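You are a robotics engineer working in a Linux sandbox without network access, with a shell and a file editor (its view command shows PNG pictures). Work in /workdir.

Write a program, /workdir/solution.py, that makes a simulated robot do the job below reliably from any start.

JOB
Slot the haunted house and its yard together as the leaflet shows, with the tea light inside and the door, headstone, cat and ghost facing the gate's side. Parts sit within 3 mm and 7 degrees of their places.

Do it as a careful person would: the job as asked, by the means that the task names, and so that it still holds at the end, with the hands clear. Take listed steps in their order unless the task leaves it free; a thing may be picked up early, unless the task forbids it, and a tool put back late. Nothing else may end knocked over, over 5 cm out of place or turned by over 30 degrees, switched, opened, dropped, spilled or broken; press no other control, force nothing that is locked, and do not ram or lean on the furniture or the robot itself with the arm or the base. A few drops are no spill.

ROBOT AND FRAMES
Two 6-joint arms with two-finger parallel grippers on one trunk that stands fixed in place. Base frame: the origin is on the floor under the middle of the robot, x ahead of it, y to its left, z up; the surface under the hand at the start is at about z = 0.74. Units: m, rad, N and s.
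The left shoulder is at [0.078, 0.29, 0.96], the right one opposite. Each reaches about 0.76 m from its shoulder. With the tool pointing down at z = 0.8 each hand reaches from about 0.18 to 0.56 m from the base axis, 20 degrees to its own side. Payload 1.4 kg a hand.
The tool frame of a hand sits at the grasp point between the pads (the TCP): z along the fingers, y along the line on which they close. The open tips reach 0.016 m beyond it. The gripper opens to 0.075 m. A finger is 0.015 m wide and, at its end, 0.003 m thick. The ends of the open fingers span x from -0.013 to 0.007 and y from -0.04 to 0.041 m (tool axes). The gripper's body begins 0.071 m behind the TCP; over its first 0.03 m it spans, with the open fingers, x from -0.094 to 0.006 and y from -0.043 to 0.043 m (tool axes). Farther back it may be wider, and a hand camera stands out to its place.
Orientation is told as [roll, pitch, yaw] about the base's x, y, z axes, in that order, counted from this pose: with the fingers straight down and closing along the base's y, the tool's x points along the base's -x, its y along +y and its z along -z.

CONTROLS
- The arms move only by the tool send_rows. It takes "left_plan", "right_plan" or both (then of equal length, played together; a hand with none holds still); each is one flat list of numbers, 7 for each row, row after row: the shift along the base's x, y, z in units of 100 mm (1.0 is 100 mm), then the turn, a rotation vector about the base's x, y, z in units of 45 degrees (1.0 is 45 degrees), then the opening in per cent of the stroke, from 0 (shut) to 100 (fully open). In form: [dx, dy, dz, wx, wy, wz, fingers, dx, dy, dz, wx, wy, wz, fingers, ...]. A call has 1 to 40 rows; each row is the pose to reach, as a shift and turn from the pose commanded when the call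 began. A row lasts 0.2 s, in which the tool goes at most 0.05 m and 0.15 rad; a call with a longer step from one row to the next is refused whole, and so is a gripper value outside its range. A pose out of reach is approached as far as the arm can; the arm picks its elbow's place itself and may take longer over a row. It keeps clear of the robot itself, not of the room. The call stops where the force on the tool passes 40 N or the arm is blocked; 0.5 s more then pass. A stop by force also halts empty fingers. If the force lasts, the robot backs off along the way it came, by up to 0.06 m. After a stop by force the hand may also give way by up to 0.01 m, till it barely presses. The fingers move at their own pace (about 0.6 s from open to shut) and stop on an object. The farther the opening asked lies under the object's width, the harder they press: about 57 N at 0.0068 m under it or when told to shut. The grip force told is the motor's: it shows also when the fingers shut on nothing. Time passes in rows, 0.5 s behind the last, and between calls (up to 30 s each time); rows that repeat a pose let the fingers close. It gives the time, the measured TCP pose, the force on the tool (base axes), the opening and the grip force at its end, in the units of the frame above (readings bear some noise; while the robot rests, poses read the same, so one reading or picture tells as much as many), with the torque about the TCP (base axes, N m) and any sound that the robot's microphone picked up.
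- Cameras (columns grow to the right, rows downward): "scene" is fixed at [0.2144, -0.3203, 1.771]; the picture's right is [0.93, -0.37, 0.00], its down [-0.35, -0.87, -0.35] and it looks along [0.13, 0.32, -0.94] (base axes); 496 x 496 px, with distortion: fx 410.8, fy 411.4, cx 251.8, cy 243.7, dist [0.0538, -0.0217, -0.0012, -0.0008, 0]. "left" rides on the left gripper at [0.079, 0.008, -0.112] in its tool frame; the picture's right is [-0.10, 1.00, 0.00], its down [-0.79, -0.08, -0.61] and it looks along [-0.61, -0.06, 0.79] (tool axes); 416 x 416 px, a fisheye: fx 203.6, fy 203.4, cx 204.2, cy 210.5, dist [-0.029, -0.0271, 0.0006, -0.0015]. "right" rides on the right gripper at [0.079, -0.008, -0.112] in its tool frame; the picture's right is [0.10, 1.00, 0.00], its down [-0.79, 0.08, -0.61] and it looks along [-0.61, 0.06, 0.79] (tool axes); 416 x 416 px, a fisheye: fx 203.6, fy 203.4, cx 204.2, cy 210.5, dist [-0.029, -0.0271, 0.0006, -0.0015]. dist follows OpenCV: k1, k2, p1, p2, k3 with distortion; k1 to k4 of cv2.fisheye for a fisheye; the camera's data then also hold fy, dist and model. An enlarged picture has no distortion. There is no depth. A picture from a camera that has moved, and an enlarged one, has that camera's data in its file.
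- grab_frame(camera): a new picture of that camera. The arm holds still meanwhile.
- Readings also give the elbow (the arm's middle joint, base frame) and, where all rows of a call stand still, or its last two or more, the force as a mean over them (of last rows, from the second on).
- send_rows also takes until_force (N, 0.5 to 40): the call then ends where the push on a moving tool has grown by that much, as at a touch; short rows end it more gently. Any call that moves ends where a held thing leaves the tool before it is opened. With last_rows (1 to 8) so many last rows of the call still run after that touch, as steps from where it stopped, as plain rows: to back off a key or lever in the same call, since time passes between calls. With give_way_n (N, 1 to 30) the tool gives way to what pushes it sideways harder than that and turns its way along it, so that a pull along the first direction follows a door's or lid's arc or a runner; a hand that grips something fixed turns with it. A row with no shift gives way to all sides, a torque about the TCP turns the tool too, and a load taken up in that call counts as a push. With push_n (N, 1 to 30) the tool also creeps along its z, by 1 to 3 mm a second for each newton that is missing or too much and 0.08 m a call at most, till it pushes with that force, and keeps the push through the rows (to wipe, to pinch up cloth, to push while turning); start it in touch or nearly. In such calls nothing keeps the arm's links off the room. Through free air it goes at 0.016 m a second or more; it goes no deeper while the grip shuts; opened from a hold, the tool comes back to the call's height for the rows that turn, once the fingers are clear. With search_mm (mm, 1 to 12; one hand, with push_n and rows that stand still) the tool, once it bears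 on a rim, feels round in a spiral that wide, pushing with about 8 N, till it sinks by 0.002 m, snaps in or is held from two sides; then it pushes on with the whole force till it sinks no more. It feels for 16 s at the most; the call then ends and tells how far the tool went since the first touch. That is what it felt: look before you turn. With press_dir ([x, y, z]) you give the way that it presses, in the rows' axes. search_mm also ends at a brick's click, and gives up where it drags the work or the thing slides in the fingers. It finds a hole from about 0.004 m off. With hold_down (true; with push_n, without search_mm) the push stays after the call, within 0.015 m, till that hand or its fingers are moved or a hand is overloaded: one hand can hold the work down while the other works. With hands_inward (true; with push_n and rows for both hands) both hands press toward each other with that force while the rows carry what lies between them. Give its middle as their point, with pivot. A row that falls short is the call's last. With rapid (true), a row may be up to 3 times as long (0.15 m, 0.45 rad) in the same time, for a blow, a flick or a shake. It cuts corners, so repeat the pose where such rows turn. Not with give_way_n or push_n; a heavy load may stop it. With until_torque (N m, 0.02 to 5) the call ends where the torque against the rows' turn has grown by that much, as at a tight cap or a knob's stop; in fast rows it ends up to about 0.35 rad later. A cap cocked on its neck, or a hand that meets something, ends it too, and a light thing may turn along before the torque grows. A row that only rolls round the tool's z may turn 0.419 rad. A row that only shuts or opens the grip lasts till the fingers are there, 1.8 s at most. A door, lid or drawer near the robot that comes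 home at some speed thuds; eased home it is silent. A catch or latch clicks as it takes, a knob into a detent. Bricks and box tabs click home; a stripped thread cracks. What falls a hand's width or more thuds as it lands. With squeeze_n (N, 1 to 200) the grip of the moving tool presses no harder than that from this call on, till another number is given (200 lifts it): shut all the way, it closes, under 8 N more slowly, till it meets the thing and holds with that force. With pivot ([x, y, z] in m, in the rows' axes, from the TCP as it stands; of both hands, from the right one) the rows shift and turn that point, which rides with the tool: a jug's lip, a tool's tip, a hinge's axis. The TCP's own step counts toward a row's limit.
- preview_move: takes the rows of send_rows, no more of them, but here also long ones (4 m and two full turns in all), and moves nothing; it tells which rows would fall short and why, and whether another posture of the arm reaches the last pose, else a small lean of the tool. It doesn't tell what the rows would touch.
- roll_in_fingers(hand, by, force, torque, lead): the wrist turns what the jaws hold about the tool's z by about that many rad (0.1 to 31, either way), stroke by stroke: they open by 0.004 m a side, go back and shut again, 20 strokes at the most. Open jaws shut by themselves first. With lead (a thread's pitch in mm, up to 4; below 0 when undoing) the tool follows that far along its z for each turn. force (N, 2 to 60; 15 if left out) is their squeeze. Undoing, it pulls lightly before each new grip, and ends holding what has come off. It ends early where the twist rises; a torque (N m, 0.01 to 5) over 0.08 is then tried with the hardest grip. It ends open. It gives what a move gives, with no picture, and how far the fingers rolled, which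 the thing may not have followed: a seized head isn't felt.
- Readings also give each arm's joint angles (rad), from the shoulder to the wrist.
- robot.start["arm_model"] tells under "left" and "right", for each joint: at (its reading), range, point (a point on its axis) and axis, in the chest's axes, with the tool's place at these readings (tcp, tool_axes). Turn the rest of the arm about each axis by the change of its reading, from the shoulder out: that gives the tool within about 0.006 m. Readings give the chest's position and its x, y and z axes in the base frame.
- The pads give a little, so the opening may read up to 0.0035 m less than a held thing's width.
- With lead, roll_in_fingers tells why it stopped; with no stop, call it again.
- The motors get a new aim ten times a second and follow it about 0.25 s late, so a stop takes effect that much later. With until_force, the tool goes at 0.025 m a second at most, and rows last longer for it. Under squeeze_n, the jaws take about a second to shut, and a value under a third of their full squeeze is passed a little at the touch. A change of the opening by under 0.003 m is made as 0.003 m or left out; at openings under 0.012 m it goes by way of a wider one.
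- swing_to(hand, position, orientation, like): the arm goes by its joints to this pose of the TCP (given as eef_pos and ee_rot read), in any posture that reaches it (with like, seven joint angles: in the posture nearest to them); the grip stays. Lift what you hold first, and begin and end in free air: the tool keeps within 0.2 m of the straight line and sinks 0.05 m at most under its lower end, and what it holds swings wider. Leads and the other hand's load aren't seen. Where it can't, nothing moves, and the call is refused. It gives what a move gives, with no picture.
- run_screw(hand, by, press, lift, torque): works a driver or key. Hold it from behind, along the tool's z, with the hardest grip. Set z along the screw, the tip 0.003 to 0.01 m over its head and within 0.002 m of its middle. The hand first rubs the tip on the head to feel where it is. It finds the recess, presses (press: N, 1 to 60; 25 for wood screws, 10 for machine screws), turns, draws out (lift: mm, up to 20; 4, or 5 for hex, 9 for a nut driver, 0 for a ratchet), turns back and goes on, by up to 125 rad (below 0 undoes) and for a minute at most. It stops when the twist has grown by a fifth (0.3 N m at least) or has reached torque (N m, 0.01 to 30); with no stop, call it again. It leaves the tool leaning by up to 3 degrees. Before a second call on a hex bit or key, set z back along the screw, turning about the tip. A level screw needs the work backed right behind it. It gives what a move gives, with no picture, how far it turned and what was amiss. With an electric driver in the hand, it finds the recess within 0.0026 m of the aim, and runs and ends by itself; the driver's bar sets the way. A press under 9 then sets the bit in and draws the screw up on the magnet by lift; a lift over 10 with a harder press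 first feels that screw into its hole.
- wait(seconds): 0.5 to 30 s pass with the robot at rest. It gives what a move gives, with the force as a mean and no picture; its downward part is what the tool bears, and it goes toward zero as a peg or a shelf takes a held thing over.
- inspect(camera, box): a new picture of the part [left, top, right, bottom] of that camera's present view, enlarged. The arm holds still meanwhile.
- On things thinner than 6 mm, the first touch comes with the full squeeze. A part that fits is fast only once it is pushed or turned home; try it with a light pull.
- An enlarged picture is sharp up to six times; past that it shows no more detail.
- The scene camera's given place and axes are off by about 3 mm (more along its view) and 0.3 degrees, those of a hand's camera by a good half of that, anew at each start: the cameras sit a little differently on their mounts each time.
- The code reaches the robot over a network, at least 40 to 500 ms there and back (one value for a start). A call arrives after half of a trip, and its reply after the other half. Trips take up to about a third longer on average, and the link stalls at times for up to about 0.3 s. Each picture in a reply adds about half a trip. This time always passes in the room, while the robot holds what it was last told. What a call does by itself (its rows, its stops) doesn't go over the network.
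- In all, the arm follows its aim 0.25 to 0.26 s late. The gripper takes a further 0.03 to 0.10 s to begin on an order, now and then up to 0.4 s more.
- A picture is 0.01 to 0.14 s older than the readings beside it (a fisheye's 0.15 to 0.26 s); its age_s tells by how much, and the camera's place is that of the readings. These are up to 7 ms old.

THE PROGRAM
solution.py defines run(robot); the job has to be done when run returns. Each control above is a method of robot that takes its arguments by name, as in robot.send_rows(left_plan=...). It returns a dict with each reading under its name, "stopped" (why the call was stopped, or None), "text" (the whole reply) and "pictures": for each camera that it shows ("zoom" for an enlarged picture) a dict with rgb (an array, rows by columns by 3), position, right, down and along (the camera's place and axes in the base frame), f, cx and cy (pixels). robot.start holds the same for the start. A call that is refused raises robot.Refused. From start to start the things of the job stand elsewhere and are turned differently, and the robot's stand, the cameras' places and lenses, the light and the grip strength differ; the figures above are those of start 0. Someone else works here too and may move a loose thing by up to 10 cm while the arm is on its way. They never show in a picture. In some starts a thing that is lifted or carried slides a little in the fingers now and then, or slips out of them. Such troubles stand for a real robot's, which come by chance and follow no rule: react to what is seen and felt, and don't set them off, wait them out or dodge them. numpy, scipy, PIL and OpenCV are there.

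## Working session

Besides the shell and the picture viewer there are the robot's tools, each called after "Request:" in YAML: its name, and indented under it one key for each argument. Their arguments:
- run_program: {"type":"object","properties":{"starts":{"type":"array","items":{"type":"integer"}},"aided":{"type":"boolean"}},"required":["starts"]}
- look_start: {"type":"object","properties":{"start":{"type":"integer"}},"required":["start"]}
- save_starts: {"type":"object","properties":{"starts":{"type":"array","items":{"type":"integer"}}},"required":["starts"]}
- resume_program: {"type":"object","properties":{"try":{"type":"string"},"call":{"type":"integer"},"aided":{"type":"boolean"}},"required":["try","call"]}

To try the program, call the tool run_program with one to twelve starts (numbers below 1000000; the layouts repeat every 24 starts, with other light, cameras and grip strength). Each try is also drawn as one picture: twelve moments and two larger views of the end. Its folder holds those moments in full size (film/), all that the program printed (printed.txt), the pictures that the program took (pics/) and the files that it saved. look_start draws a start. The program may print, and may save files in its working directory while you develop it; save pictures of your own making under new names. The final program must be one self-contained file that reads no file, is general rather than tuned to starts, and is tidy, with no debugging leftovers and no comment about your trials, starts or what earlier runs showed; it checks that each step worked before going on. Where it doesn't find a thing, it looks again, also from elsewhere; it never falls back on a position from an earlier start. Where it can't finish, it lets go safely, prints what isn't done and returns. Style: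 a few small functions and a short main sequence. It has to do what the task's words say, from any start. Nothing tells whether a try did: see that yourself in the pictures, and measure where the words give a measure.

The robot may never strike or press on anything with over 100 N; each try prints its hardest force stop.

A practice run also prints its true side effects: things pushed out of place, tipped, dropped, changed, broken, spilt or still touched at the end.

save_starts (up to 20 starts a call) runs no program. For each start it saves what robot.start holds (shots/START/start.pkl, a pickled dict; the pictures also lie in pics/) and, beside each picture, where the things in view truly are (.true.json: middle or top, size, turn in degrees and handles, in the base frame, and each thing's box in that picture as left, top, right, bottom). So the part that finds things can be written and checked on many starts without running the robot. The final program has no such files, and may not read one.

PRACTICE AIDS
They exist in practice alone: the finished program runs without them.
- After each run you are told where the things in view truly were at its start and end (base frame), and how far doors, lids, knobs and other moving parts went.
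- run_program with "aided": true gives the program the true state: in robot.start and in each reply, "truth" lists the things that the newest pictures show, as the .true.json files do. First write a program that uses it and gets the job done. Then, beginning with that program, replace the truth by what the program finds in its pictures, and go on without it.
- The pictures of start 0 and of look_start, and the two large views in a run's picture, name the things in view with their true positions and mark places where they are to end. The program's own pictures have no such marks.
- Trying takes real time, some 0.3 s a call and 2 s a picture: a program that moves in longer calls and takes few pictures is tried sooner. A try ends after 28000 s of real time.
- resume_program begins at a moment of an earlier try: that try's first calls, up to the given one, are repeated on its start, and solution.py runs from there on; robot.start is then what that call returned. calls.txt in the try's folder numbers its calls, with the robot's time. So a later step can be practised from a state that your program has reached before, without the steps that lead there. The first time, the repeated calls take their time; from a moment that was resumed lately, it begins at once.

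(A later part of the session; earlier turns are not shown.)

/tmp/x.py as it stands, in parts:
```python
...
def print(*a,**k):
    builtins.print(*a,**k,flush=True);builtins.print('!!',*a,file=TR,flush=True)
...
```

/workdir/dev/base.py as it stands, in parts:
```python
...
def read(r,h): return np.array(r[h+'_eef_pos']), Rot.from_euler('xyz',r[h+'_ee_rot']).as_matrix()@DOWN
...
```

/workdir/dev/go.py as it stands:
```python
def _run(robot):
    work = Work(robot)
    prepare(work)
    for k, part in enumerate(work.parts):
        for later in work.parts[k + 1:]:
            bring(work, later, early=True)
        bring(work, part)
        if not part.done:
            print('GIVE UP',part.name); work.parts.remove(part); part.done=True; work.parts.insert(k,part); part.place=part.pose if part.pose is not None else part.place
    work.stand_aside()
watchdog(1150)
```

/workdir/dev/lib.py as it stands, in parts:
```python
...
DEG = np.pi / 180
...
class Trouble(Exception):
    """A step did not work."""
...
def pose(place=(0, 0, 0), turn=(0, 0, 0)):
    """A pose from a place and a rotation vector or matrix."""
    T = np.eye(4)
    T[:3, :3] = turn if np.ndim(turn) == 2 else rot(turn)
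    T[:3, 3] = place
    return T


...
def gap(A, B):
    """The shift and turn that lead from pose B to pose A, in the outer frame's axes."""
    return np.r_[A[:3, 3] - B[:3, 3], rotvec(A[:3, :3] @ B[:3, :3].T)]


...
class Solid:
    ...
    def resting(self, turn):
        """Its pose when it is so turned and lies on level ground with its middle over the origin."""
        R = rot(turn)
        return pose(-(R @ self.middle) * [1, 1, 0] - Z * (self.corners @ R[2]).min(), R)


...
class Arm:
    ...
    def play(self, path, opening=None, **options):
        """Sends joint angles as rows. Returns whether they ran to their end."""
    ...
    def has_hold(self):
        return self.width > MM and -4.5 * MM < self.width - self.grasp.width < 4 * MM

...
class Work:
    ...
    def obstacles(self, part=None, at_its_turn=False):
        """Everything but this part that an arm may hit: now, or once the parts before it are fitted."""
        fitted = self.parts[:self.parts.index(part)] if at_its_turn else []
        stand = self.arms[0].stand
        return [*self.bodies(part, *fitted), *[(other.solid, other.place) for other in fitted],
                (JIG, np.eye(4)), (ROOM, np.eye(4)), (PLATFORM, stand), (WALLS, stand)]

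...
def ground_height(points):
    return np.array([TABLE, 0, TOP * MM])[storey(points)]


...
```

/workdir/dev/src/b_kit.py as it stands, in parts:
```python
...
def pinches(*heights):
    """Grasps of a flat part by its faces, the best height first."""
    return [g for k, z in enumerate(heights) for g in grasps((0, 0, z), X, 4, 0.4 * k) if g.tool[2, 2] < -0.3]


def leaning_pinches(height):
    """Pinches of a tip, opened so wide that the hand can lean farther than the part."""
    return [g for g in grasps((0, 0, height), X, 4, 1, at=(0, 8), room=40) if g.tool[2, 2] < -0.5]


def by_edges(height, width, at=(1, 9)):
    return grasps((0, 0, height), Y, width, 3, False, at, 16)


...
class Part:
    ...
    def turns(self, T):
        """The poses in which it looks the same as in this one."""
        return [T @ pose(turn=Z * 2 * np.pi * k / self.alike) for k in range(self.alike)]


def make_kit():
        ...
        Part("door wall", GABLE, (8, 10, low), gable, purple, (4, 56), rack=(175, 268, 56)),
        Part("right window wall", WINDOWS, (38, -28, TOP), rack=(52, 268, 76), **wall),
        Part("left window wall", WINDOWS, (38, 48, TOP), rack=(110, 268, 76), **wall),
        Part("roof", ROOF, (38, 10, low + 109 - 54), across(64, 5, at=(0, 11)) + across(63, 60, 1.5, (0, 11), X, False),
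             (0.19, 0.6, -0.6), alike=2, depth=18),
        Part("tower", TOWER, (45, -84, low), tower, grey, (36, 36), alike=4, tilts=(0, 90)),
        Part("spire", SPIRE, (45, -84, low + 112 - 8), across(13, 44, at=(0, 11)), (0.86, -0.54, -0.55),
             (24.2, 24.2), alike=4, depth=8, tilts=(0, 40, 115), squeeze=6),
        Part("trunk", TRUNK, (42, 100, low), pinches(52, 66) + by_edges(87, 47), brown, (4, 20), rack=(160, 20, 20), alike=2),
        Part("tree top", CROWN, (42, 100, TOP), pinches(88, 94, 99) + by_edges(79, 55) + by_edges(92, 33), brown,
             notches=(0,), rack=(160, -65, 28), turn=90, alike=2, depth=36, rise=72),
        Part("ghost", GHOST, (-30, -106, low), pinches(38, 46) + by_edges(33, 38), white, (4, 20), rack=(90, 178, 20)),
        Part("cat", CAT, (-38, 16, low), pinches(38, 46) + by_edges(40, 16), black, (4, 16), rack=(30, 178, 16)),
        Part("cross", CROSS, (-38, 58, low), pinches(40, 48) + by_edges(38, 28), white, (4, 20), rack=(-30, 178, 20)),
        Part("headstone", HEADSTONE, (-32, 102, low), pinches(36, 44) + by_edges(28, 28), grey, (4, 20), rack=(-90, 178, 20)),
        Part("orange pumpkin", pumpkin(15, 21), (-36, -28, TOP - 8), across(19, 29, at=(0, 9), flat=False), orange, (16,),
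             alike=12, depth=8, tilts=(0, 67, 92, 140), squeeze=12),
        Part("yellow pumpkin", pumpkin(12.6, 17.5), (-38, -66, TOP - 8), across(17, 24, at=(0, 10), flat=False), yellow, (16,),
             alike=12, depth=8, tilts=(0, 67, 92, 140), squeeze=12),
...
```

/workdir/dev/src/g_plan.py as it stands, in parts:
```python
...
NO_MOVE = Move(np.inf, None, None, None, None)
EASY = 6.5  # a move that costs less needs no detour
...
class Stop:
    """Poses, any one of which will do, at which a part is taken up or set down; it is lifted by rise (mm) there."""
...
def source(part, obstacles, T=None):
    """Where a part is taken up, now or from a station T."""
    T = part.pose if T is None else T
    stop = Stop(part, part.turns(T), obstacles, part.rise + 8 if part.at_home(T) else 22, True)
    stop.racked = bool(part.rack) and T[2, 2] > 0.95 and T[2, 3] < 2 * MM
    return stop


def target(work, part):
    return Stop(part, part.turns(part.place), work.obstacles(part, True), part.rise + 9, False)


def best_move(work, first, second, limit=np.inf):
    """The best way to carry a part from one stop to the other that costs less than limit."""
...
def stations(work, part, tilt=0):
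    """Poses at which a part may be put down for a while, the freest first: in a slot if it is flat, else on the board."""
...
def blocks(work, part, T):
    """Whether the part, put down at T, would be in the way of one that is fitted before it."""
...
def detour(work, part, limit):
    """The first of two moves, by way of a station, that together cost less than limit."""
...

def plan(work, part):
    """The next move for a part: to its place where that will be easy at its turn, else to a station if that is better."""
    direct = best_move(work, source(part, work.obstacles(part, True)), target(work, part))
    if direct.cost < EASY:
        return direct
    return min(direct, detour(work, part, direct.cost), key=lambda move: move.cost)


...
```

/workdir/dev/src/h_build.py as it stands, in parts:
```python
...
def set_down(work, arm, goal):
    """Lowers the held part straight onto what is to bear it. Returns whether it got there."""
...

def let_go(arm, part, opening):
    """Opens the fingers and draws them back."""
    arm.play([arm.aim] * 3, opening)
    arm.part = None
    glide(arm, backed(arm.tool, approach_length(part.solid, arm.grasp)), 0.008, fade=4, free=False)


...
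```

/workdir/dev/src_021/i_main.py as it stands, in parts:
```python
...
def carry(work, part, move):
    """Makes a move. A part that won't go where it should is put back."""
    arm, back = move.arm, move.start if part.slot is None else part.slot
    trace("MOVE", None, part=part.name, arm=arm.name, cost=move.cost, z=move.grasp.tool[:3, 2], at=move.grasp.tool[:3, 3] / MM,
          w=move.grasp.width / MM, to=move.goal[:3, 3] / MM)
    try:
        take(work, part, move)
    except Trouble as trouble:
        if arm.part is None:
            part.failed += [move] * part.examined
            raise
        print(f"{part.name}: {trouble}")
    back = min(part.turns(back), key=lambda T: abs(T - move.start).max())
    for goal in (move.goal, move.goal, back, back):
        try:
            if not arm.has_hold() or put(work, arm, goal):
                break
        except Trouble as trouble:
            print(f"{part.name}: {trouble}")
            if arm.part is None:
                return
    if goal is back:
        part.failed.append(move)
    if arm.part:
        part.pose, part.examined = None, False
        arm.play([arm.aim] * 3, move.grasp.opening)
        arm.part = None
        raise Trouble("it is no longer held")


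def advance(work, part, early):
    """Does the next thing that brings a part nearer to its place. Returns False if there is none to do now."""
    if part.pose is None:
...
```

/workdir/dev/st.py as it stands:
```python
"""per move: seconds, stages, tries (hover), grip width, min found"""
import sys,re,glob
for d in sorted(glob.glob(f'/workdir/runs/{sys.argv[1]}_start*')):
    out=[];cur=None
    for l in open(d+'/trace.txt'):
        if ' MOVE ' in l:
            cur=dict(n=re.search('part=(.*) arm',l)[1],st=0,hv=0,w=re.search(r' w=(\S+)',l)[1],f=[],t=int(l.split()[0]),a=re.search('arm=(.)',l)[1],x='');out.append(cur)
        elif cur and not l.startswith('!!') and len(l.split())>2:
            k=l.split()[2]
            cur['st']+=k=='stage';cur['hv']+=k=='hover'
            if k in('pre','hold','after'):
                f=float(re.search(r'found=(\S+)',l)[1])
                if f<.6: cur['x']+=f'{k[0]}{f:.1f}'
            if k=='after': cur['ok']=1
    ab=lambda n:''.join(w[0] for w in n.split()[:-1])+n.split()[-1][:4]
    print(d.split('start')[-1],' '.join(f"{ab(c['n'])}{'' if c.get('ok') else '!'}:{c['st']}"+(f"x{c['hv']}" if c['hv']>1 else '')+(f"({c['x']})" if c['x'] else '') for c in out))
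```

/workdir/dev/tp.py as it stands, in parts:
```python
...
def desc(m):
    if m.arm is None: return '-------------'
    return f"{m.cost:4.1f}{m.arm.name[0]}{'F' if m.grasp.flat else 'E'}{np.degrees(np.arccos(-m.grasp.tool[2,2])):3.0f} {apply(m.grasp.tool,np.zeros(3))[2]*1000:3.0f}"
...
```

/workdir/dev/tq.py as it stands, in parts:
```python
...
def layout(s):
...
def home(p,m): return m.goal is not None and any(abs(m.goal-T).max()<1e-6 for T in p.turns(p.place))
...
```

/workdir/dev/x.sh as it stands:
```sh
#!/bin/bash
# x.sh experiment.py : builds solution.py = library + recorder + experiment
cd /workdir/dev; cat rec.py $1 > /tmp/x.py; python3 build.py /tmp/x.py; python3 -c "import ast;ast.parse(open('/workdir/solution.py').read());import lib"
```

```bash
cd /workdir/dev; cat > ed.py <<'E'
def sub(f,a,b,n=1):
    s=open('/workdir/dev/src/'+f).read(); assert s.count(a)>=1,(f,a); s=s.replace(a,b) if n==0 else s.replace(a,b,n); open('/workdir/dev/src/'+f,'w').write(s)
E
python3 - <<'E'
from ed import sub
sub('b_kit.py',"Y, width, 3, False, at, 16)","Y, width, 5, False, at, 16)")
sub('b_kit.py',"pinches(52, 66) + by_edges(87, 47), brown, (4, 20), rack","pinches(52, 66) + leaning_pinches(66) + by_edges(87, 47), brown, (4, 20),\n             rack")
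sub('b_kit.py',"pinches(88, 94, 99) + by_edges(79, 55) + by_edges(92, 33), brown,\n             notches","pinches(88, 94, 99) + leaning_pinches(94) + by_edges(79, 55), brown,\n             notches")
sub('g_plan.py','''def plan(work, part):''','''def fetch(work, part):
    """A move to any station nearer to the robot, for a part that can't be set upright from where it lies."""
    here, best = source(part, work.obstacles(part)), NO_MOVE
    for tilt in part.tilts[:2] if best_move(work, here, here).arm else ():
        spots = [T for T in stations(work, part, tilt) if np.linalg.norm(gap(T, part.pose)[:2]) > 0.05]
        for T in sorted(spots, key=lambda T: abs(T[0, 3] + work.arms[0].stand[0, 3] * -1 - 0.36))[:24] if best.arm is None else ():
            best = min(best, best_move(work, here, Stop(part, part.turns(T), here.obstacles, 20, False), best.cost),
                       key=lambda move: move.cost)
    return best


def plan(work, part):''')
s=open('src/g_plan.py').read()
a=s.index('def fetch(');b=s.index('def plan(')
open('src/g_plan.py','w').write(s[:a]+s[b:])
sub('h_build.py','''def let_go(''','''def let_go(''')
sub('i_main.py','''    if arm.part:
        part.pose, part.examined = None, False
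        arm.play([arm.aim] * 3, move.grasp.opening)
        arm.part = None
        raise Trouble("it is no longer held")
''','''    if arm.part:
        part.pose, part.examined = None, False
        try:
            if arm.has_hold():
                set_down(work, arm, back)
        finally:
            let_go(arm, part, move.grasp.opening)
        raise Trouble("it is no longer held")
''')
E
./x.sh go.py; cat > tr.py <<'E'
from tq import *
# tipped pumpkins: is there a way home?
for s,name,xy,tilt in [(7,'orange pumpkin',None,67),(8,'orange pumpkin',None,140),(12,'orange pumpkin',None,140),(1,'yellow pumpkin',(-.156,-.256),0),(2,'orange pumpkin',(0.,-.2),140),(2,'orange pumpkin',(0.1,-.25),67)]:
  for head in (0,90,200,290) if tilt else (0,):
    w=layout(s);P={p.name:p for p in w.parts};p=P[name]
    c=np.r_[xy if xy else p.pose[:2,3],0];p.pose=pose(c+Z*ground_height(c),Z*head*DEG)@p.solid.resting(Y*tilt*DEG)
    for q in w.parts[:14]: q.pose=q.place;q.done=True
    o=f'{s} {np.round(c*1000)} t{tilt} h{head}';t0=time.time()
    for _ in range(3):
        m=plan(w,p)
        if not m.arm: o+=' NONE';break
        o+=f' [{desc(m)} ->{np.round(m.goal[:2,3]*1000)} t{np.degrees(np.arccos(min(1,m.goal[2,2]))):.0f}]';p.pose=m.goal
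        if home(p,m): break
    print(o,f'{time.time()-t0:.0f}s',flush=True)
E
(timeout 400 python3 tq.py 2 3 5 12 14 > o1.txt 2>&1 &  timeout 400 python3 tr.py > o2.txt 2>&1; wait); cat o1.txt o2.txt
```

```text
2: [ghost  3.3lF 20  38 ->[-78. -78.] t0] [stone gable  7.0lF 30 106] [door wall  6.0lF 30 106] [left window wall  5.4lF 20  60] [tower  3.2rF 60 106] [trunk  5.6lF 20  74] [tree top  7.8lF 50  99] 36s
3: [ghost  1.5lF 30  38 ->[-78. -78.] t0] [stone gable  5.4lF 40 105] [right window wall  4.5lF 40  65] [tower  2.7lF 60  93] [tree top  4.8rF 40 100] 42s
5: (tower blocked by ['trunk', 'tree top']) [trunk  5.2rF 50  71 ->[-78. -78.] t0] [tree top  6.0rF 40  88 ->[-78.  91.] t0] [tower 17.4rF140   4 ->[ -53. -237.] t90] [stone gable  4.6lF 40 105] [tower  3.9rF 60  93] [ghost  5.8lF 20  46] 52s
12: [stone gable  4.6lF 40 105] [tower  0.5rF 20  96] [tree top  4.9rF 50  94] [ghost  5.8lF 20  46] 25s
14: [tower  2.0lF 60  93] [tree top  5.2rF 70  88] [ghost  4.5lF 20  46] 25s
7 [-100. -300.    0.] t67 h0 [ 2.9rE 50  25 ->[-36. -28.] t0] 0s
7 [-100. -300.    0.] t67 h90 [ 3.0rE 50  25 ->[-36. -28.] t0] 1s
7 [-100. -300.    0.] t67 h200 [ 6.5rE 80  21 ->[ -25. -301.] t67] [ 3.0rE 50  25 ->[-36. -28.] t0] 3s
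7 [-100. -300.    0.] t67 h290 [ 3.0rE 50  25 ->[-36. -28.] t0] 0s
8 [-100. -300.    0.] t140 h0 [ 9.2rE110  16 ->[ -39. -293.] t67] [ 2.9rE 50  25 ->[-36. -28.] t0] 2s
8 [-100. -300.    0.] t140 h90 [10.3rE110  16 ->[ -33. -299.] t67] [ 3.0rE 50  25 ->[-36. -28.] t0] 3s
8 [-100. -300.    0.] t140 h200 NONE 2s
8 [-100. -300.    0.] t140 h290 [ 9.2rE110  16 ->[ -39. -293.] t67] [ 2.9rE 50  25 ->[-36. -28.] t0] 2s
12 [-100. -300.    0.] t140 h0 [10.2rE120  14 ->[ -39. -293.] t67] [ 2.9rE 50  25 ->[-36. -28.] t0] 2s
12 [-100. -300.    0.] t140 h90 [ 9.9rE110  16 ->[ -33. -299.] t67] [ 3.0rE 50  25 ->[-36. -28.] t0] 3s
12 [-100. -300.    0.] t140 h200 [12.6rE110  16 ->[ -33. -299.] t67] [ 3.0rE 50  25 ->[-36. -28.] t0] 2s
12 [-100. -300.    0.] t140 h290 [ 9.3rE110  16 ->[ -39. -293.] t67] [ 2.9rE 50  25 ->[-36. -28.] t0] 2s
1 [-156. -256.    0.] t0 h0 [ 3.5rE 30  26 ->[-38. -66.] t0] 0s
2 [   0. -200.    0.] t140 h0 NONE 1s
2 [   0. -200.    0.] t140 h90 NONE 2s
2 [   0. -200.    0.] t140 h200 [ 7.5rE 90  19 ->[ -72. -249.] t67] [ 3.0rE 50  25 ->[-36. -28.] t0] 3s
2 [   0. -200.    0.] t140 h290 [ 9.6rE110  16 ->[ -94. -227.] t67] [ 3.0rE 50  25 ->[-36. -28.] t0] 3s
2 [ 100. -250.    0.] t67 h0 [ 7.2rE 90  19 ->[ -94. -227.] t67] [ 3.0rE 50  25 ->[-36. -28.] t0] 2s
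2 [ 100. -250.    0.] t67 h90 NONE 0s
2 [ 100. -250.    0.] t67 h200 [ 3.5rE 20  27 ->[ -25. -285.] t0] [ 2.8rE 50  25 ->[-36. -28.] t0] 3s
2 [ 100. -250.    0.] t67 h290 NONE 0s
```

```bash
cd /workdir/dev; python3 - <<'E'
from ed import sub
sub('g_plan.py','''def plan(work, part):
    """The next move for a part: to its place where that will be easy at its turn, else to a station if that is better."""
    direct = best_move(work, source(part, work.obstacles(part, True)), target(work, part))
    if direct.cost < EASY:
        return direct
    return min(direct, detour(work, part, direct.cost), key=lambda move: move.cost)
''','''def route(work, part):
    """A move to the part's place where that will be easy at its turn, else to a station if that is better."""
    direct = best_move(work, source(part, work.obstacles(part, True)), target(work, part))
    if direct.cost < EASY:
        return direct
    return min(direct, detour(work, part, direct.cost), key=lambda move: move.cost)


def plan(work, part):
    """The next move for a part. One that lies so that there is no route is first laid elsewhere."""
    move, now = route(work, part), part.pose
    here = source(part, work.obstacles(part))
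    if move.arm or part.rack or not best_move(work, here, here).arm:
        return move
    tilt = min(part.tilts, key=lambda tilt: abs(np.cos(tilt * DEG) - now[2, 2]))
    firsts = (best_move(work, here, Stop(part, part.turns(T), here.obstacles, 20, False))
              for T in np.random.default_rng(0).permutation(stations(work, part, tilt)))
    for first in itertools.islice((first for first in firsts if first.arm), 12):
        part.pose = first.goal
        onward, part.pose = route(work, part), now
        if onward.arm and not blocks(work, part, first.goal):
            return first
    return NO_MOVE
''')
E
./x.sh go.py; timeout 500 python3 tr.py | grep -v "^7\|^12"; sed -i 's/watchdog(1150)/watchdog(1700)/' go.py; ./x.sh go.py
```

```text
8 [-100. -300.    0.] t140 h0 [ 9.2rE110  16 ->[ -39. -293.] t67] [ 2.9rE 50  25 ->[-36. -28.] t0] 2s
8 [-100. -300.    0.] t140 h90 [10.3rE110  16 ->[ -33. -299.] t67] [ 3.0rE 50  25 ->[-36. -28.] t0] 3s
8 [-100. -300.    0.] t140 h200 [11.4rE140  12 ->[ -15. -179.] t140] [ 8.4rE100  17 ->[ -25. -301.] t67] [ 3.0rE 50  25 ->[-36. -28.] t0] 8s
8 [-100. -300.    0.] t140 h290 [ 9.2rE110  16 ->[ -39. -293.] t67] [ 2.9rE 50  25 ->[-36. -28.] t0] 2s
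1 [-156. -256.    0.] t0 h0 [ 3.5rE 30  26 ->[-38. -66.] t0] 0s
2 [   0. -200.    0.] t140 h0 [12.0rE140  12 ->[ -70. -191.] t140] [ 7.6rE 90  19 ->[ -72. -249.] t67] [ 3.0rE 50  25 ->[-36. -28.] t0] 7s
2 [   0. -200.    0.] t140 h90 [ 9.0rE120  14 ->[ -70. -191.] t140] [ 7.6rE 90  19 ->[ -72. -249.] t67] [ 3.0rE 50  25 ->[-36. -28.] t0] 8s
2 [   0. -200.    0.] t140 h200 [ 7.5rE 90  19 ->[ -72. -249.] t67] [ 3.0rE 50  25 ->[-36. -28.] t0] 3s
2 [   0. -200.    0.] t140 h290 [ 9.6rE110  16 ->[ -94. -227.] t67] [ 3.0rE 50  25 ->[-36. -28.] t0] 2s
2 [ 100. -250.    0.] t67 h0 [ 7.2rE 90  19 ->[ -94. -227.] t67] [ 3.0rE 50  25 ->[-36. -28.] t0] 2s
2 [ 100. -250.    0.] t67 h90 NONE 0s
2 [ 100. -250.    0.] t67 h200 [ 3.5rE 20  27 ->[ -25. -285.] t0] [ 2.8rE 50  25 ->[-36. -28.] t0] 2s
2 [ 100. -250.    0.] t67 h290 NONE 0s
```

Request:
run_program:
  starts: [2,5,7,8,1,12]

```text
start 2: the program ran to its end; ended at 2042 s after 748 calls; force stops 0; side effects: none; picture: runs/022_start2/film.png
truly, at the start (base frame, m): door wall middle [0.668, 0.303, 0.802], turned -90.0 degrees; stone gable wall middle [0.668, 0.165, 0.802], turned -90.0 degrees; window wall middle [0.6, 0.303, 0.777], turned -90.0 degrees; window wall middle [0.542, 0.303, 0.777], turned -90.0 degrees; gabled roof middle [0.558, -0.339, 0.78], turned -88.0 degrees; square tower middle [0.724, -0.062, 0.796], turned 117.0 degrees; tower spire middle [0.543, -0.191, 0.779], turned -95.0 degrees; battery tea light middle [0.52, -0.25, 0.767], turned -90.0 degrees; tree trunk middle [0.652, 0.055, 0.798], turned -90.0 degrees; tree top middle [0.65, -0.03, 0.8], turned -90.0 degrees; picket fence middle [0.48, 0.303, 0.768], turned -90.0 degrees; picket fence middle [0.432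, 0.303, 0.768], turned -90.0 degrees; yard gate middle [0.385, 0.303, 0.775], turned -90.0 degrees; round headstone middle [0.4, 0.213, 0.77], turned -90.0 degrees; grave cross middle [0.46, 0.213, 0.773], turned -90.0 degrees; little ghost middle [0.58, 0.213, 0.773], turned -90.0 degrees
truly, at the end (base frame, m): door wall middle [0.497, 0.046, 0.807], turned -90.0 degrees; stone gable wall middle [0.557, 0.046, 0.807], turned -90.0 degrees; window wall middle [0.527, 0.084, 0.79], turned -180.0 degrees; window wall middle [0.527, 0.008, 0.79], turned 180.0 degrees; gabled roof middle [0.535, 0.046, 0.844], turned -90.0 degrees; square tower middle [0.534, -0.049, 0.808], turned 90.0 degrees; tower spire middle [0.534, -0.049, 0.888], turned -90.0 degrees; battery tea light middle [0.527, 0.046, 0.771], turned -120.0 degrees; tree trunk middle [0.616, 0.071, 0.758], turned -110.0 degrees; tree top middle [0.53, 0.136, 0.813], turned 0.0 degrees; picket fence middle [0.411, 0.118, 0.772], turned -90.0 degrees; picket fence middle [0.411, -0.027, 0.772], turned -90.0 degrees; yard gate middle [0.411, 0.046, 0.779], turned -90.0 degrees; round headstone middle [0.457, 0.138, 0.775], turned -90.0 degrees; grave cross middle [0.451, 0.094, 0.778], turned -90.0 degrees; little ghost middle [0.459, -0.07, 0.777], turned -90.0 degrees
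roof: there is no free way
roof: there is no free way
roof: there is no free way
roof: there is no free way
roof: the roof is not where it was
roof: the roof is not where it seemed to be
roof: the roof is not where it was
roof: the roof is not where it seemed to be
GIVE UP roof
trunk: the fingers missed the trunk
trunk: the trunk is not where it seemed to be
GIVE UP trunk
orange pumpkin: the orange pumpkin is not where it was
real 1253s cpu 148s

start 5: the program ran to its end; ended at 1619 s after 633 calls; force stops 1, the hardest at 40 N; side effects: none; picture: runs/022_start5/film.png
truly, at the start (base frame, m): door wall middle [0.618, 0.253, 0.802], turned -90.0 degrees; stone gable wall middle [0.618, 0.115, 0.802], turned -90.0 degrees; window wall middle [0.55, 0.253, 0.777], turned -90.0 degrees; window wall middle [0.492, 0.253, 0.777], turned -90.0 degrees; gabled roof middle [0.646, -0.252, 0.784], turned -101.0 degrees; square tower middle [0.716, 0.019, 0.758], turned 13.0 degrees; tower spire middle [0.486, -0.226, 0.779], turned -54.0 degrees; battery tea light middle [0.47, -0.3, 0.767], turned -90.0 degrees; tree trunk middle [0.603, 0.005, 0.798], turned -90.0 degrees; tree top middle [0.6, -0.08, 0.8], turned -90.0 degrees; picket fence middle [0.43, 0.253, 0.768], turned -90.0 degrees; picket fence middle [0.382, 0.253, 0.768], turned -90.0 degrees; yard gate middle [0.335, 0.253, 0.775], turned -90.0 degrees; round headstone middle [0.35, 0.163, 0.77], turned -90.0 degrees; grave cross middle [0.41, 0.163, 0.773], turned -90.0 degrees; little ghost middle [0.53, 0.163, 0.773], turned -90.0 degrees
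truly, at the end (base frame, m): door wall middle [0.447, -0.004, 0.807], turned -90.0 degrees; stone gable wall middle [0.507, -0.004, 0.807], turned -89.0 degrees; window wall middle [0.477, 0.034, 0.79], turned 0.0 degrees; window wall middle [0.477, -0.042, 0.79], turned 0.0 degrees; gabled roof middle [0.647, -0.252, 0.784], turned -100.0 degrees; square tower middle [0.717, 0.019, 0.758], turned 13.0 degrees; tower spire middle [0.486, -0.225, 0.779], turned -54.0 degrees; battery tea light middle [0.478, -0.004, 0.771], turned 121.0 degrees; tree trunk middle [0.481, 0.086, 0.802], turned -90.0 degrees; tree top middle [0.481, 0.086, 0.813], turned 0.0 degrees; picket fence middle [0.361, 0.068, 0.772], turned -90.0 degrees; picket fence middle [0.361, -0.077, 0.772], turned -90.0 degrees; yard gate middle [0.361, -0.004, 0.779], turned -90.0 degrees; round headstone middle [0.407, 0.088, 0.775], turned -90.0 degrees; grave cross middle [0.401, 0.044, 0.778], turned -90.0 degrees; little ghost middle [0.409, -0.12, 0.777], turned -91.0 degrees
The right arm was stopped: stopped in row 15 (right hand): the force on the tool passed its limit at 40 N (the readings are from after the stop); the commanded pose is now the measured one
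tower: the hand was stopped
roof: the fingers missed the roof
roof: the fingers missed the roof
roof: the fingers missed the roof
roof: the fingers missed the roof
roof: the fingers missed the roof
roof: the fingers missed the roof
GIVE UP roof
GIVE UP tower
spire: the fingers missed the spire
spire: the fingers missed the spire
spire: the fingers missed the spire
spire: the fingers missed the spire
spire: the fingers missed the spire
spire: the fingers missed the spire
GIVE UP spire
yellow pumpkin: the fingers missed the yellow pumpkin
yellow pumpkin: the fingers missed the yellow pumpkin
yellow pumpkin: the fingers missed the yellow pumpkin
yellow pumpkin: the fingers missed the yellow pumpkin
yellow pumpkin: the fingers missed the yellow pumpkin
yellow pumpkin: the fingers missed the yellow pumpkin
GIVE UP yellow pumpkin
real 909s cpu 134s

start 7: the program ran to its end; ended at 1517 s after 587 calls; force stops 0; side effects: none; picture: runs/022_start7/film.png
truly, at the start (base frame, m): door wall middle [0.518, 0.253, 0.802], turned -90.0 degrees; stone gable wall middle [0.518, 0.115, 0.802], turned -90.0 degrees; window wall middle [0.45, 0.253, 0.777], turned -90.0 degrees; window wall middle [0.392, 0.253, 0.777], turned -90.0 degrees; gabled roof middle [0.48, -0.27, 0.784], turned -90.0 degrees; square tower middle [0.413, -0.431, 0.758], turned 101.0 degrees; tower spire middle [0.388, -0.195, 0.779], turned -19.0 degrees; battery tea light middle [0.37, -0.3, 0.767], turned -90.0 degrees; tree trunk middle [0.502, 0.005, 0.798], turned -90.0 degrees; tree top middle [0.5, -0.08, 0.8], turned -90.0 degrees; picket fence middle [0.33, 0.253, 0.768], turned -90.0 degrees; picket fence middle [0.282, 0.253, 0.768], turned -90.0 degrees;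 yard gate middle [0.235, 0.253, 0.775], turned -90.0 degrees; round headstone middle [0.25, 0.163, 0.77], turned -90.0 degrees; grave cross middle [0.31, 0.163, 0.773], turned -90.0 degrees; little ghost middle [0.43, 0.163, 0.773], turned -90.0 degrees
truly, at the end (base frame, m): door wall middle [0.348, -0.004, 0.807], turned -90.0 degrees; stone gable wall middle [0.407, -0.004, 0.807], turned -90.0 degrees; window wall middle [0.377, 0.034, 0.79], turned 0.0 degrees; window wall middle [0.378, -0.042, 0.79], turned 0.0 degrees; gabled roof middle [0.378, -0.004, 0.844], turned -90.0 degrees; square tower middle [0.385, -0.098, 0.808], turned 180.0 degrees; tower spire middle [0.385, -0.098, 0.888], turned 0.0 degrees; tree trunk middle [0.523, -0.046, 0.753], turned -161.0 degrees; tree top middle [0.382, 0.084, 0.813], turned 180.0 degrees; picket fence middle [0.262, 0.068, 0.772], turned -90.0 degrees; picket fence middle [0.262, -0.077, 0.772], turned -90.0 degrees; yard gate middle [0.262, -0.005, 0.779], turned -90.0 degrees; round headstone middle [0.308, 0.088, 0.775], turned -90.0 degrees; grave cross middle [0.302, 0.044, 0.778], turned -90.0 degrees; little ghost middle [0.31, -0.12, 0.777], turned -90.0 degrees; sitting cat middle [0.302, -0.002, 0.777], turned -90.0 degrees
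trunk: the fingers missed the trunk
trunk: the trunk is not where it seemed to be
GIVE UP trunk
real 950s cpu 142s

start 8: the program ran to its end; ended at 1193 s after 469 calls; force stops 0; side effects: none; picture: runs/022_start8/film.png
truly, at the start (base frame, m): door wall middle [0.568, 0.253, 0.802], turned -90.0 degrees; stone gable wall middle [0.568, 0.115, 0.802], turned -90.0 degrees; window wall middle [0.5, 0.253, 0.777], turned -90.0 degrees; window wall middle [0.442, 0.253, 0.777], turned -90.0 degrees; gabled roof middle [0.53, -0.27, 0.784], turned -90.0 degrees; square tower middle [0.611, -0.238, 0.796], turned -89.0 degrees; tower spire middle [0.451, -0.184, 0.779], turned 180.0 degrees; battery tea light middle [0.42, -0.3, 0.767], turned -90.0 degrees; tree trunk middle [0.552, 0.005, 0.798], turned -90.0 degrees; tree top middle [0.55, -0.08, 0.8], turned -90.0 degrees; picket fence middle [0.38, 0.253, 0.768], turned -90.0 degrees; picket fence middle [0.332, 0.253, 0.768], turned -90.0 degrees; yard gate middle [0.285, 0.253, 0.775], turned -90.0 degrees; round headstone middle [0.3, 0.163, 0.77], turned -90.0 degrees; grave cross middle [0.36, 0.163, 0.773], turned -90.0 degrees; little ghost middle [0.48, 0.163, 0.773], turned -90.0 degrees
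truly, at the end (base frame, m): door wall middle [0.398, -0.004, 0.807], turned -90.0 degrees; stone gable wall middle [0.458, -0.004, 0.807], turned -90.0 degrees; window wall middle [0.427, 0.034, 0.79], turned 0.0 degrees; window wall middle [0.427, -0.042, 0.79], turned 0.0 degrees; gabled roof middle [0.427, -0.004, 0.844], turned -90.0 degrees; square tower middle [0.435, -0.098, 0.808], turned -90.0 degrees; tower spire middle [0.434, -0.099, 0.888], turned -180.0 degrees; battery tea light middle [0.428, -0.005, 0.771], turned 91.0 degrees; tree trunk middle [0.585, -0.047, 0.75], turned -152.0 degrees; tree top middle [0.433, 0.082, 0.813], turned 180.0 degrees; picket fence middle [0.312, 0.068, 0.772], turned -90.0 degrees; picket fence middle [0.312, -0.077, 0.772], turned -90.0 degrees; yard gate middle [0.312, -0.005, 0.779], turned -90.0 degrees; round headstone middle [0.357, 0.088, 0.775], turned -90.0 degrees; grave cross middle [0.352, 0.044, 0.778], turned -90.0 degrees; little ghost middle [0.36, -0.12, 0.777], turned -90.0 degrees
trunk: the fingers missed the trunk
GIVE UP trunk
GIVE UP orange pumpkin
real 736s cpu 89s

start 1: the program ran to its end; ended at 1678 s after 632 calls; force stops 0; side effects: none; picture: runs/022_start1/film.png
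truly, at the start (base frame, m): door wall middle [0.518, 0.153, 0.802], turned -90.0 degrees; stone gable wall middle [0.518, 0.015, 0.802], turned -90.0 degrees; window wall middle [0.45, 0.153, 0.777], turned -90.0 degrees; window wall middle [0.392, 0.153, 0.777], turned -90.0 degrees; gabled roof middle [0.496, -0.383, 0.784], turned -36.0 degrees; square tower middle [0.274, -0.29, 0.804], turned -143.0 degrees; tower spire middle [0.37, -0.32, 0.779], turned -90.0 degrees; battery tea light middle [0.375, -0.384, 0.767], turned -14.0 degrees; tree trunk middle [0.503, -0.095, 0.798], turned -90.0 degrees; tree top middle [0.5, -0.18, 0.8], turned -90.0 degrees; picket fence middle [0.33, 0.153, 0.768], turned -90.0 degrees; picket fence middle [0.282, 0.153, 0.768], turned -90.0 degrees; yard gate middle [0.235, 0.153, 0.775], turned -90.0 degrees; round headstone middle [0.25, 0.063, 0.77], turned -90.0 degrees; grave cross middle [0.31, 0.063, 0.773], turned -90.0 degrees; little ghost middle [0.43, 0.063, 0.773], turned -90.0 degrees
truly, at the end (base frame, m): door wall middle [0.348, -0.104, 0.807], turned -90.0 degrees; stone gable wall middle [0.408, -0.104, 0.807], turned -90.0 degrees; window wall middle [0.378, -0.066, 0.79], turned 0.0 degrees; window wall middle [0.378, -0.142, 0.79], turned -180.0 degrees; gabled roof middle [0.378, -0.104, 0.844], turned -90.0 degrees; square tower middle [0.385, -0.199, 0.808], turned -180.0 degrees; tower spire middle [0.385, -0.199, 0.888], turned -90.0 degrees; battery tea light middle [0.378, -0.104, 0.771], turned 73.0 degrees; tree trunk middle [0.382, -0.015, 0.802], turned -90.0 degrees; tree top middle [0.381, -0.015, 0.813], turned 180.0 degrees; picket fence middle [0.262, -0.032, 0.772], turned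 -90.0 degrees; picket fence middle [0.262, -0.176, 0.772], turned -90.0 degrees; yard gate middle [0.262, -0.104, 0.779], turned -90.0 degrees; round headstone middle [0.308, -0.013, 0.775], turned -90.0 degrees; grave cross middle [0.302, -0.056, 0.778], turned -90.0 degrees; little ghost middle [0.31, -0.221, 0.777], turned -90.0 degrees
yellow pumpkin: there is no free way
yellow pumpkin: there is no free way
yellow pumpkin: there is no free way
yellow pumpkin: there is no free way
yellow pumpkin: there is no free way
yellow pumpkin: there is no free way
yellow pumpkin: there is no free way
yellow pumpkin: there is no free way
yellow pumpkin: there is no free way
yellow pumpkin: there is no free way
yellow pumpkin: there is no free way
yellow pumpkin: there is no free way
yellow pumpkin: there is no free way
yellow pumpkin: there is no free way
yellow pumpkin: there is no free way
yellow pumpkin: there is no free way
yellow pumpkin: there is no free way
yellow pumpkin: there is no free way
yellow pumpkin: there is no free way
yellow pumpkin: there is no free way
yellow pumpkin: there is no free way
yellow pumpkin: there is no free way
GIVE UP yellow pumpkin
real 1028s cpu 161s

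start 12: the program ran to its end; ended at 1723 s after 697 calls; force stops 0; side effects: none; picture: runs/022_start12/film.png
truly, at the start (base frame, m): door wall middle [0.618, 0.253, 0.802], turned -90.0 degrees; stone gable wall middle [0.618, 0.115, 0.802], turned -90.0 degrees; window wall middle [0.55, 0.253, 0.777], turned -90.0 degrees; window wall middle [0.492, 0.253, 0.777], turned -90.0 degrees; gabled roof middle [0.469, -0.395, 0.78], turned 92.0 degrees; square tower middle [0.357, -0.268, 0.804], turned 167.0 degrees; tower spire middle [0.47, -0.22, 0.779], turned -90.0 degrees; battery tea light middle [0.46, -0.295, 0.767], turned -59.0 degrees; tree trunk middle [0.602, 0.005, 0.798], turned -90.0 degrees; tree top middle [0.6, -0.08, 0.8], turned -90.0 degrees; picket fence middle [0.43, 0.253, 0.768], turned -90.0 degrees; picket fence middle [0.382, 0.253, 0.768], turned -90.0 degrees; yard gate middle [0.335, 0.253, 0.775], turned -90.0 degrees; round headstone middle [0.35, 0.163, 0.77], turned -90.0 degrees; grave cross middle [0.41, 0.163, 0.773], turned -90.0 degrees; little ghost middle [0.53, 0.163, 0.773], turned -90.0 degrees
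truly, at the end (base frame, m): door wall middle [0.447, -0.004, 0.807], turned -90.0 degrees; stone gable wall middle [0.507, -0.004, 0.807], turned -90.0 degrees; window wall middle [0.477, 0.034, 0.79], turned 0.0 degrees; window wall middle [0.477, -0.042, 0.79], turned 0.0 degrees; gabled roof middle [0.476, -0.004, 0.844], turned 90.0 degrees; square tower middle [0.485, -0.099, 0.808], turned -180.0 degrees; tower spire middle [0.485, -0.099, 0.888], turned -89.0 degrees; battery tea light middle [0.478, -0.004, 0.771], turned -89.0 degrees; tree trunk middle [0.604, -0.047, 0.772], turned -84.0 degrees; tree top middle [0.482, 0.083, 0.813], turned 179.0 degrees; picket fence middle [0.362, 0.068, 0.772], turned -90.0 degrees; picket fence middle [0.362, -0.076, 0.772], turned -90.0 degrees; yard gate middle [0.362, -0.005, 0.779], turned -90.0 degrees; round headstone middle [0.408, 0.088, 0.775], turned -90.0 degrees; grave cross middle [0.401, 0.044, 0.778], turned -90.0 degrees; little ghost middle [0.41, -0.12, 0.777], turned -90.0 degrees
trunk: the fingers missed the trunk
trunk: the fingers missed the trunk
trunk: the fingers missed the trunk
trunk: the fingers missed the trunk
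trunk: the fingers missed the trunk
trunk: the fingers missed the trunk
GIVE UP trunk
real 1116s cpu 145s
```

```bash
cd /workdir/dev; python3 st.py 022; for s in 7 8 12 2; do echo == $s; grep -A9 "MOVE  part=trunk" ../runs/022_start$s/trace.txt | head -9 | cut -c1-150; done; echo; grep -B3 -A12 "MOVE  part=tower" ../runs/022_start5/trace.txt | cut -c1-170 | head -40
```

```text
1 tligh:4 sgabl:4 dwall:5 rwwall:24 lwwall:12 roof:0 towe:4 spir:5 trun:5(h0.2) ttop:9 ghos:6 cat:4(h0.6) cros:4(a0.6) head:4(h0.6) opump:6(h0.6h0.6h0.5a0.6) ypump!:0(h0.5h0.6) ypump!:0(p0.6h0.5h0.6) ypump!:0(p0.6p0.6h0.5h0.6) ypump!:0(p0.5h0.5h0.6) ypump!:0(p0.6p0.6h0.6) ypump!:0(p0.5p0.6h0.5) ypump!:0(p0.5h0.5) ypump!:0(p0.5p0.6h0.5h0.6) ypump!:0(p0.5p0.6h0.4) ypump!:0(h0.6) ypump!:0(p0.6p0.6) gate:5 rfenc:6(h0.6h0.5a0.6) lfenc:5
12 tligh:6 sgabl:4 dwall:4 rwwall:45x2 lwwall:11 roof:0(p0.5) towe:4 spir:4 trun!:0 trun!:0(p0.5) trun!:0 trun!:0 trun!:0 trun!:0 ttop:7(a0.5) ghos:6 cat:4(h0.6) cros:4 head:10x2 opump:5(h0.5h0.5h0.4a0.6) ypump!:41x8(h0.4h0.5h0.5h0.5h0.5h0.4h0.6h0.5h0.4h0.5h0.6h0.6) ypump:5(h0.6h0.5h0.3a0.5) gate:5 rfenc:4(h0.6) lfenc:5
2 ghos!:5 tligh:5 sgabl:4 dwall:28x4 rwwall:15 lwwall!:4 lwwall:15 roof!:0(p0.6) roof!:0(p0.1) roof!:0(p0.1) towe:4 spir:5 trun!:0 ttop!:26x3 ttop:7 ghos:4 cat:4 cros:4 head:4 opump!:0(p0.4) opump:5 ypump:9x2(h0.5h0.5) gate:6 rfenc:7x2(h0.6) lfenc:5
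5 trun!:4 ttop!:5 tligh:4(h0.6) towe!:0 sgabl:4 dwall:4 rwwall:13 lwwall:14 roof!:0 roof!:0 roof!:0 roof!:0 roof!:0 roof!:0 spir!:0 spir!:0 spir!:0(p0.6) spir!:0(p0.6) spir!:0 spir!:0(p0.6) trun:4 ttop:11 ghos:5 cat:4 cros:4 head:4 opump:4(h0.6) ypump!:0 ypump!:0 ypump!:0 ypump!:0 ypump!:0 ypump!:0 gate:4 rfenc:5 lfenc:5
7 towe!:0 ypump!:0 tligh:5 sgabl:4 dwall:4 rwwall:18 lwwall:14 roof:0 towe:4 spir:4 trun!:0 ttop:7 ghos:5 cat:4 cros:4 head:5 opump:4(h0.6h0.6h0.6) ypump:6(p0.6h0.5h0.4h0.5) gate:5 rfenc:5(h0.5h0.6) lfenc:6
8 tligh:4 sgabl:4 dwall:4 rwwall:24 lwwall:13 roof:0 towe:4 spir:4(h0.6) trun!:0 ttop:7(a0.4a0.4a0.5) ghos:5 cat:4 cros:4 head:5 ypump:6(a0.6) gate:5 rfenc:4(h0.5h0.5) lfenc:5(h0.6)
== 7
 477 c274 MOVE  part=trunk arm=left cost=1.1 z=0,-0.6,-0.8 at=0,0,52 w=4 to=42,100,4
 483 c279 pre    -0.6   0.3   0.1  -0.0   8.6   0.1 #80 cam 0.90 0.3 found=0.73
 487 c283 grip   -0.1   0.9  -0.9  -0.0  -0.0   0.1 width=0
!! trunk: the fingers missed the trunk
 492 c287 rack    0.6   0.7   0.1   0.0 -10.3   0.1 part=trunk found=0.36
 493 c288 wide  #81 cam 0.87 0.2
 494 c289 spot  #82 part=trunk score=0.3 at=167,20,50
 496 c290 spot  #83 part=trunk score=0.28 at=182,-68,2
 497 c291 spot  #84 part=trunk score=0.3 at=170,-8,2
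== 8
 378 c239 MOVE  part=trunk arm=left cost=1.7 z=0,0.8,-0.6 at=0,0,52 w=4 to=42,100,4
 386 c244 pre    -0.5   0.2   0.1  -0.0   8.4   0.5 #63 cam 0.90 1.3 found=0.77
 389 c248 grip    0.5  -1.1   0.0  -0.2  -0.2  -0.0 width=0
!! trunk: the fingers missed the trunk
 394 c252 rack    0.7  -1.3   0.3   0.0 -11.6  -0.0 part=trunk found=0.24
 394 c253 wide  #64 cam 0.88 0.4
 395 c254 spot  #65 part=trunk score=0.17 at=167,20,50
 396 c255 spot  #66 part=trunk score=0.18 at=176,2,2
 398 c256 spot  #67 part=trunk score=0.024 at=-176,-332,2
== 12
 448 c267 MOVE  part=trunk arm=left cost=3.5 z=0,0.9,-0.5 at=0,0,52 w=4 to=42,100,4
 455 c272 pre    -0.4   0.4   0.0  -0.0   8.6   0.0 #68 cam 0.87 1.4 found=0.81
 459 c276 grip    1.8  -1.9   4.3  -0.4  -0.4  -0.2 width=0
!! trunk: the fingers missed the trunk
 464 c280 rack    0.9  -1.0   0.6   0.0 -14.0  -0.1 part=trunk found=0.31
 464 c281 wide  #69 cam 0.87 0.5
 465 c282 spot  #70 part=trunk score=0.3 at=167,20,50
 466 c283 spot  #71 part=trunk score=0.19 at=104,134,2
 468 c284 spot  #72 part=trunk score=0.24 at=172,-34,2
== 2
 648 c403 MOVE  part=trunk arm=left cost=6.7 z=0,-0.6,-0.8 at=0,5,72 w=4 to=42,100,4
 656 c408 pre    -0.7   1.3  -0.1  -0.1   8.2  -0.1 #129 cam 0.83 0.7 found=0.65
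 664 c412 grip    7.8   8.1  11.0   0.6  -1.8   0.9 width=0
!! trunk: the fingers missed the trunk
 670 c416 rack    0.6  -0.3   0.1   0.0  -8.6   0.0 part=trunk found=0.082
 671 c417 wide  #130 cam 0.84 0.3
 671 c418 spot  #131 part=trunk score=0.068352155 at=166,21,50
 672 c419 spot  #132 part=trunk score=0.4 at=80,164,2
 673 c420 spot  #133 part=trunk score=0.14 at=-176,-80,2

 213 c94 hold   -0.8  -1.7   0.3   0.1  -0.5  -0.0 #26 cam 0.99 1.8 found=0.57 width=0.035
 213 c94 end    -0.4  -0.3   1.4  -0.1   0.5   0.0
 215 c97 after  -0.0   0.2   0.1  -0.2  -0.5  -0.0 #27 cam 0.99 1.9 found=0.84
 220 c97 MOVE  part=tower arm=right cost=15 z=0.6,0,0.8 at=-15,0,4 w=36 to=-53,-237,18
 225 c100 pre     1.4  -4.4   1.9  -0.2  -0.0   2.1 #28 cam 0.95 2.2 found=0.89
 226 c102 pre     1.0  -0.0   0.0  -1.7   6.2   0.6 #29 cam 0.83 0.4 found=0.91
!! The right arm was stopped: stopped in row 15 (right hand): the force on the tool passed its limit at 40 N (the readings are from after the stop); the commanded pose is
!! tower: the hand was stopped
 229 c104 MOVE  part=stone gable arm=left cost=4.5 z=0,-0.6,-0.8 at=0,5,105 w=4 to=68,10,4
 238 c110 pre    -0.6   0.6   0.5  -0.0   8.3   0.3 #30 cam 0.88 1.9 found=0.9
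 242 c114 grip   -0.4  -0.3  -1.1  -0.1  -0.1  -0.1 width=4
 244 c115 lift   -1.5   0.4  -6.8   0.1   0.5  -0.2 width=4
 248 c118 hold   -0.3  -0.7   0.2   0.2  -0.2  -0.1 #31 cam 0.95 1.6 found=0.81 width=0.0029
 250 c120 hold   -0.3  -0.6   0.2   0.2  -0.1  -0.1 #32 cam 0.96 0.4 found=0.79 width=0.0029
 250 c120 hover  -0.9   0.8  -2.5   0.1   0.0  -0.1 way=-1,0,0 side=0,1,0 tilt=-4,-10,0
 252 c121 stage   1.3  -0.3   2.4  -3.2  -9.8   0.1 s=h9.0 s4.0 l1.0 d2.5 o1.0
```

```bash
cd /workdir/dev; python3 m.py 022_7:80 81 82 022_8:63 64 65 022_12:68 69 70; ls ../runs/022_start7/ ../runs/022_start7/film | head -30
```

```text
../runs/022_start7/:
calls.txt
film
film.png
log.pkl
pics
printed.txt
solution.py
state102.pkl
state124.pkl
state145.pkl
state179.pkl
state211.pkl
state234.pkl
state254.pkl
state274.pkl
state365.pkl
state391.pkl
state416.pkl
state435.pkl
state44.pkl
state454.pkl
state474.pkl
state497.pkl
state519.pkl
state543.pkl
state563.pkl
state65.pkl
state82.pkl
trace.txt
```

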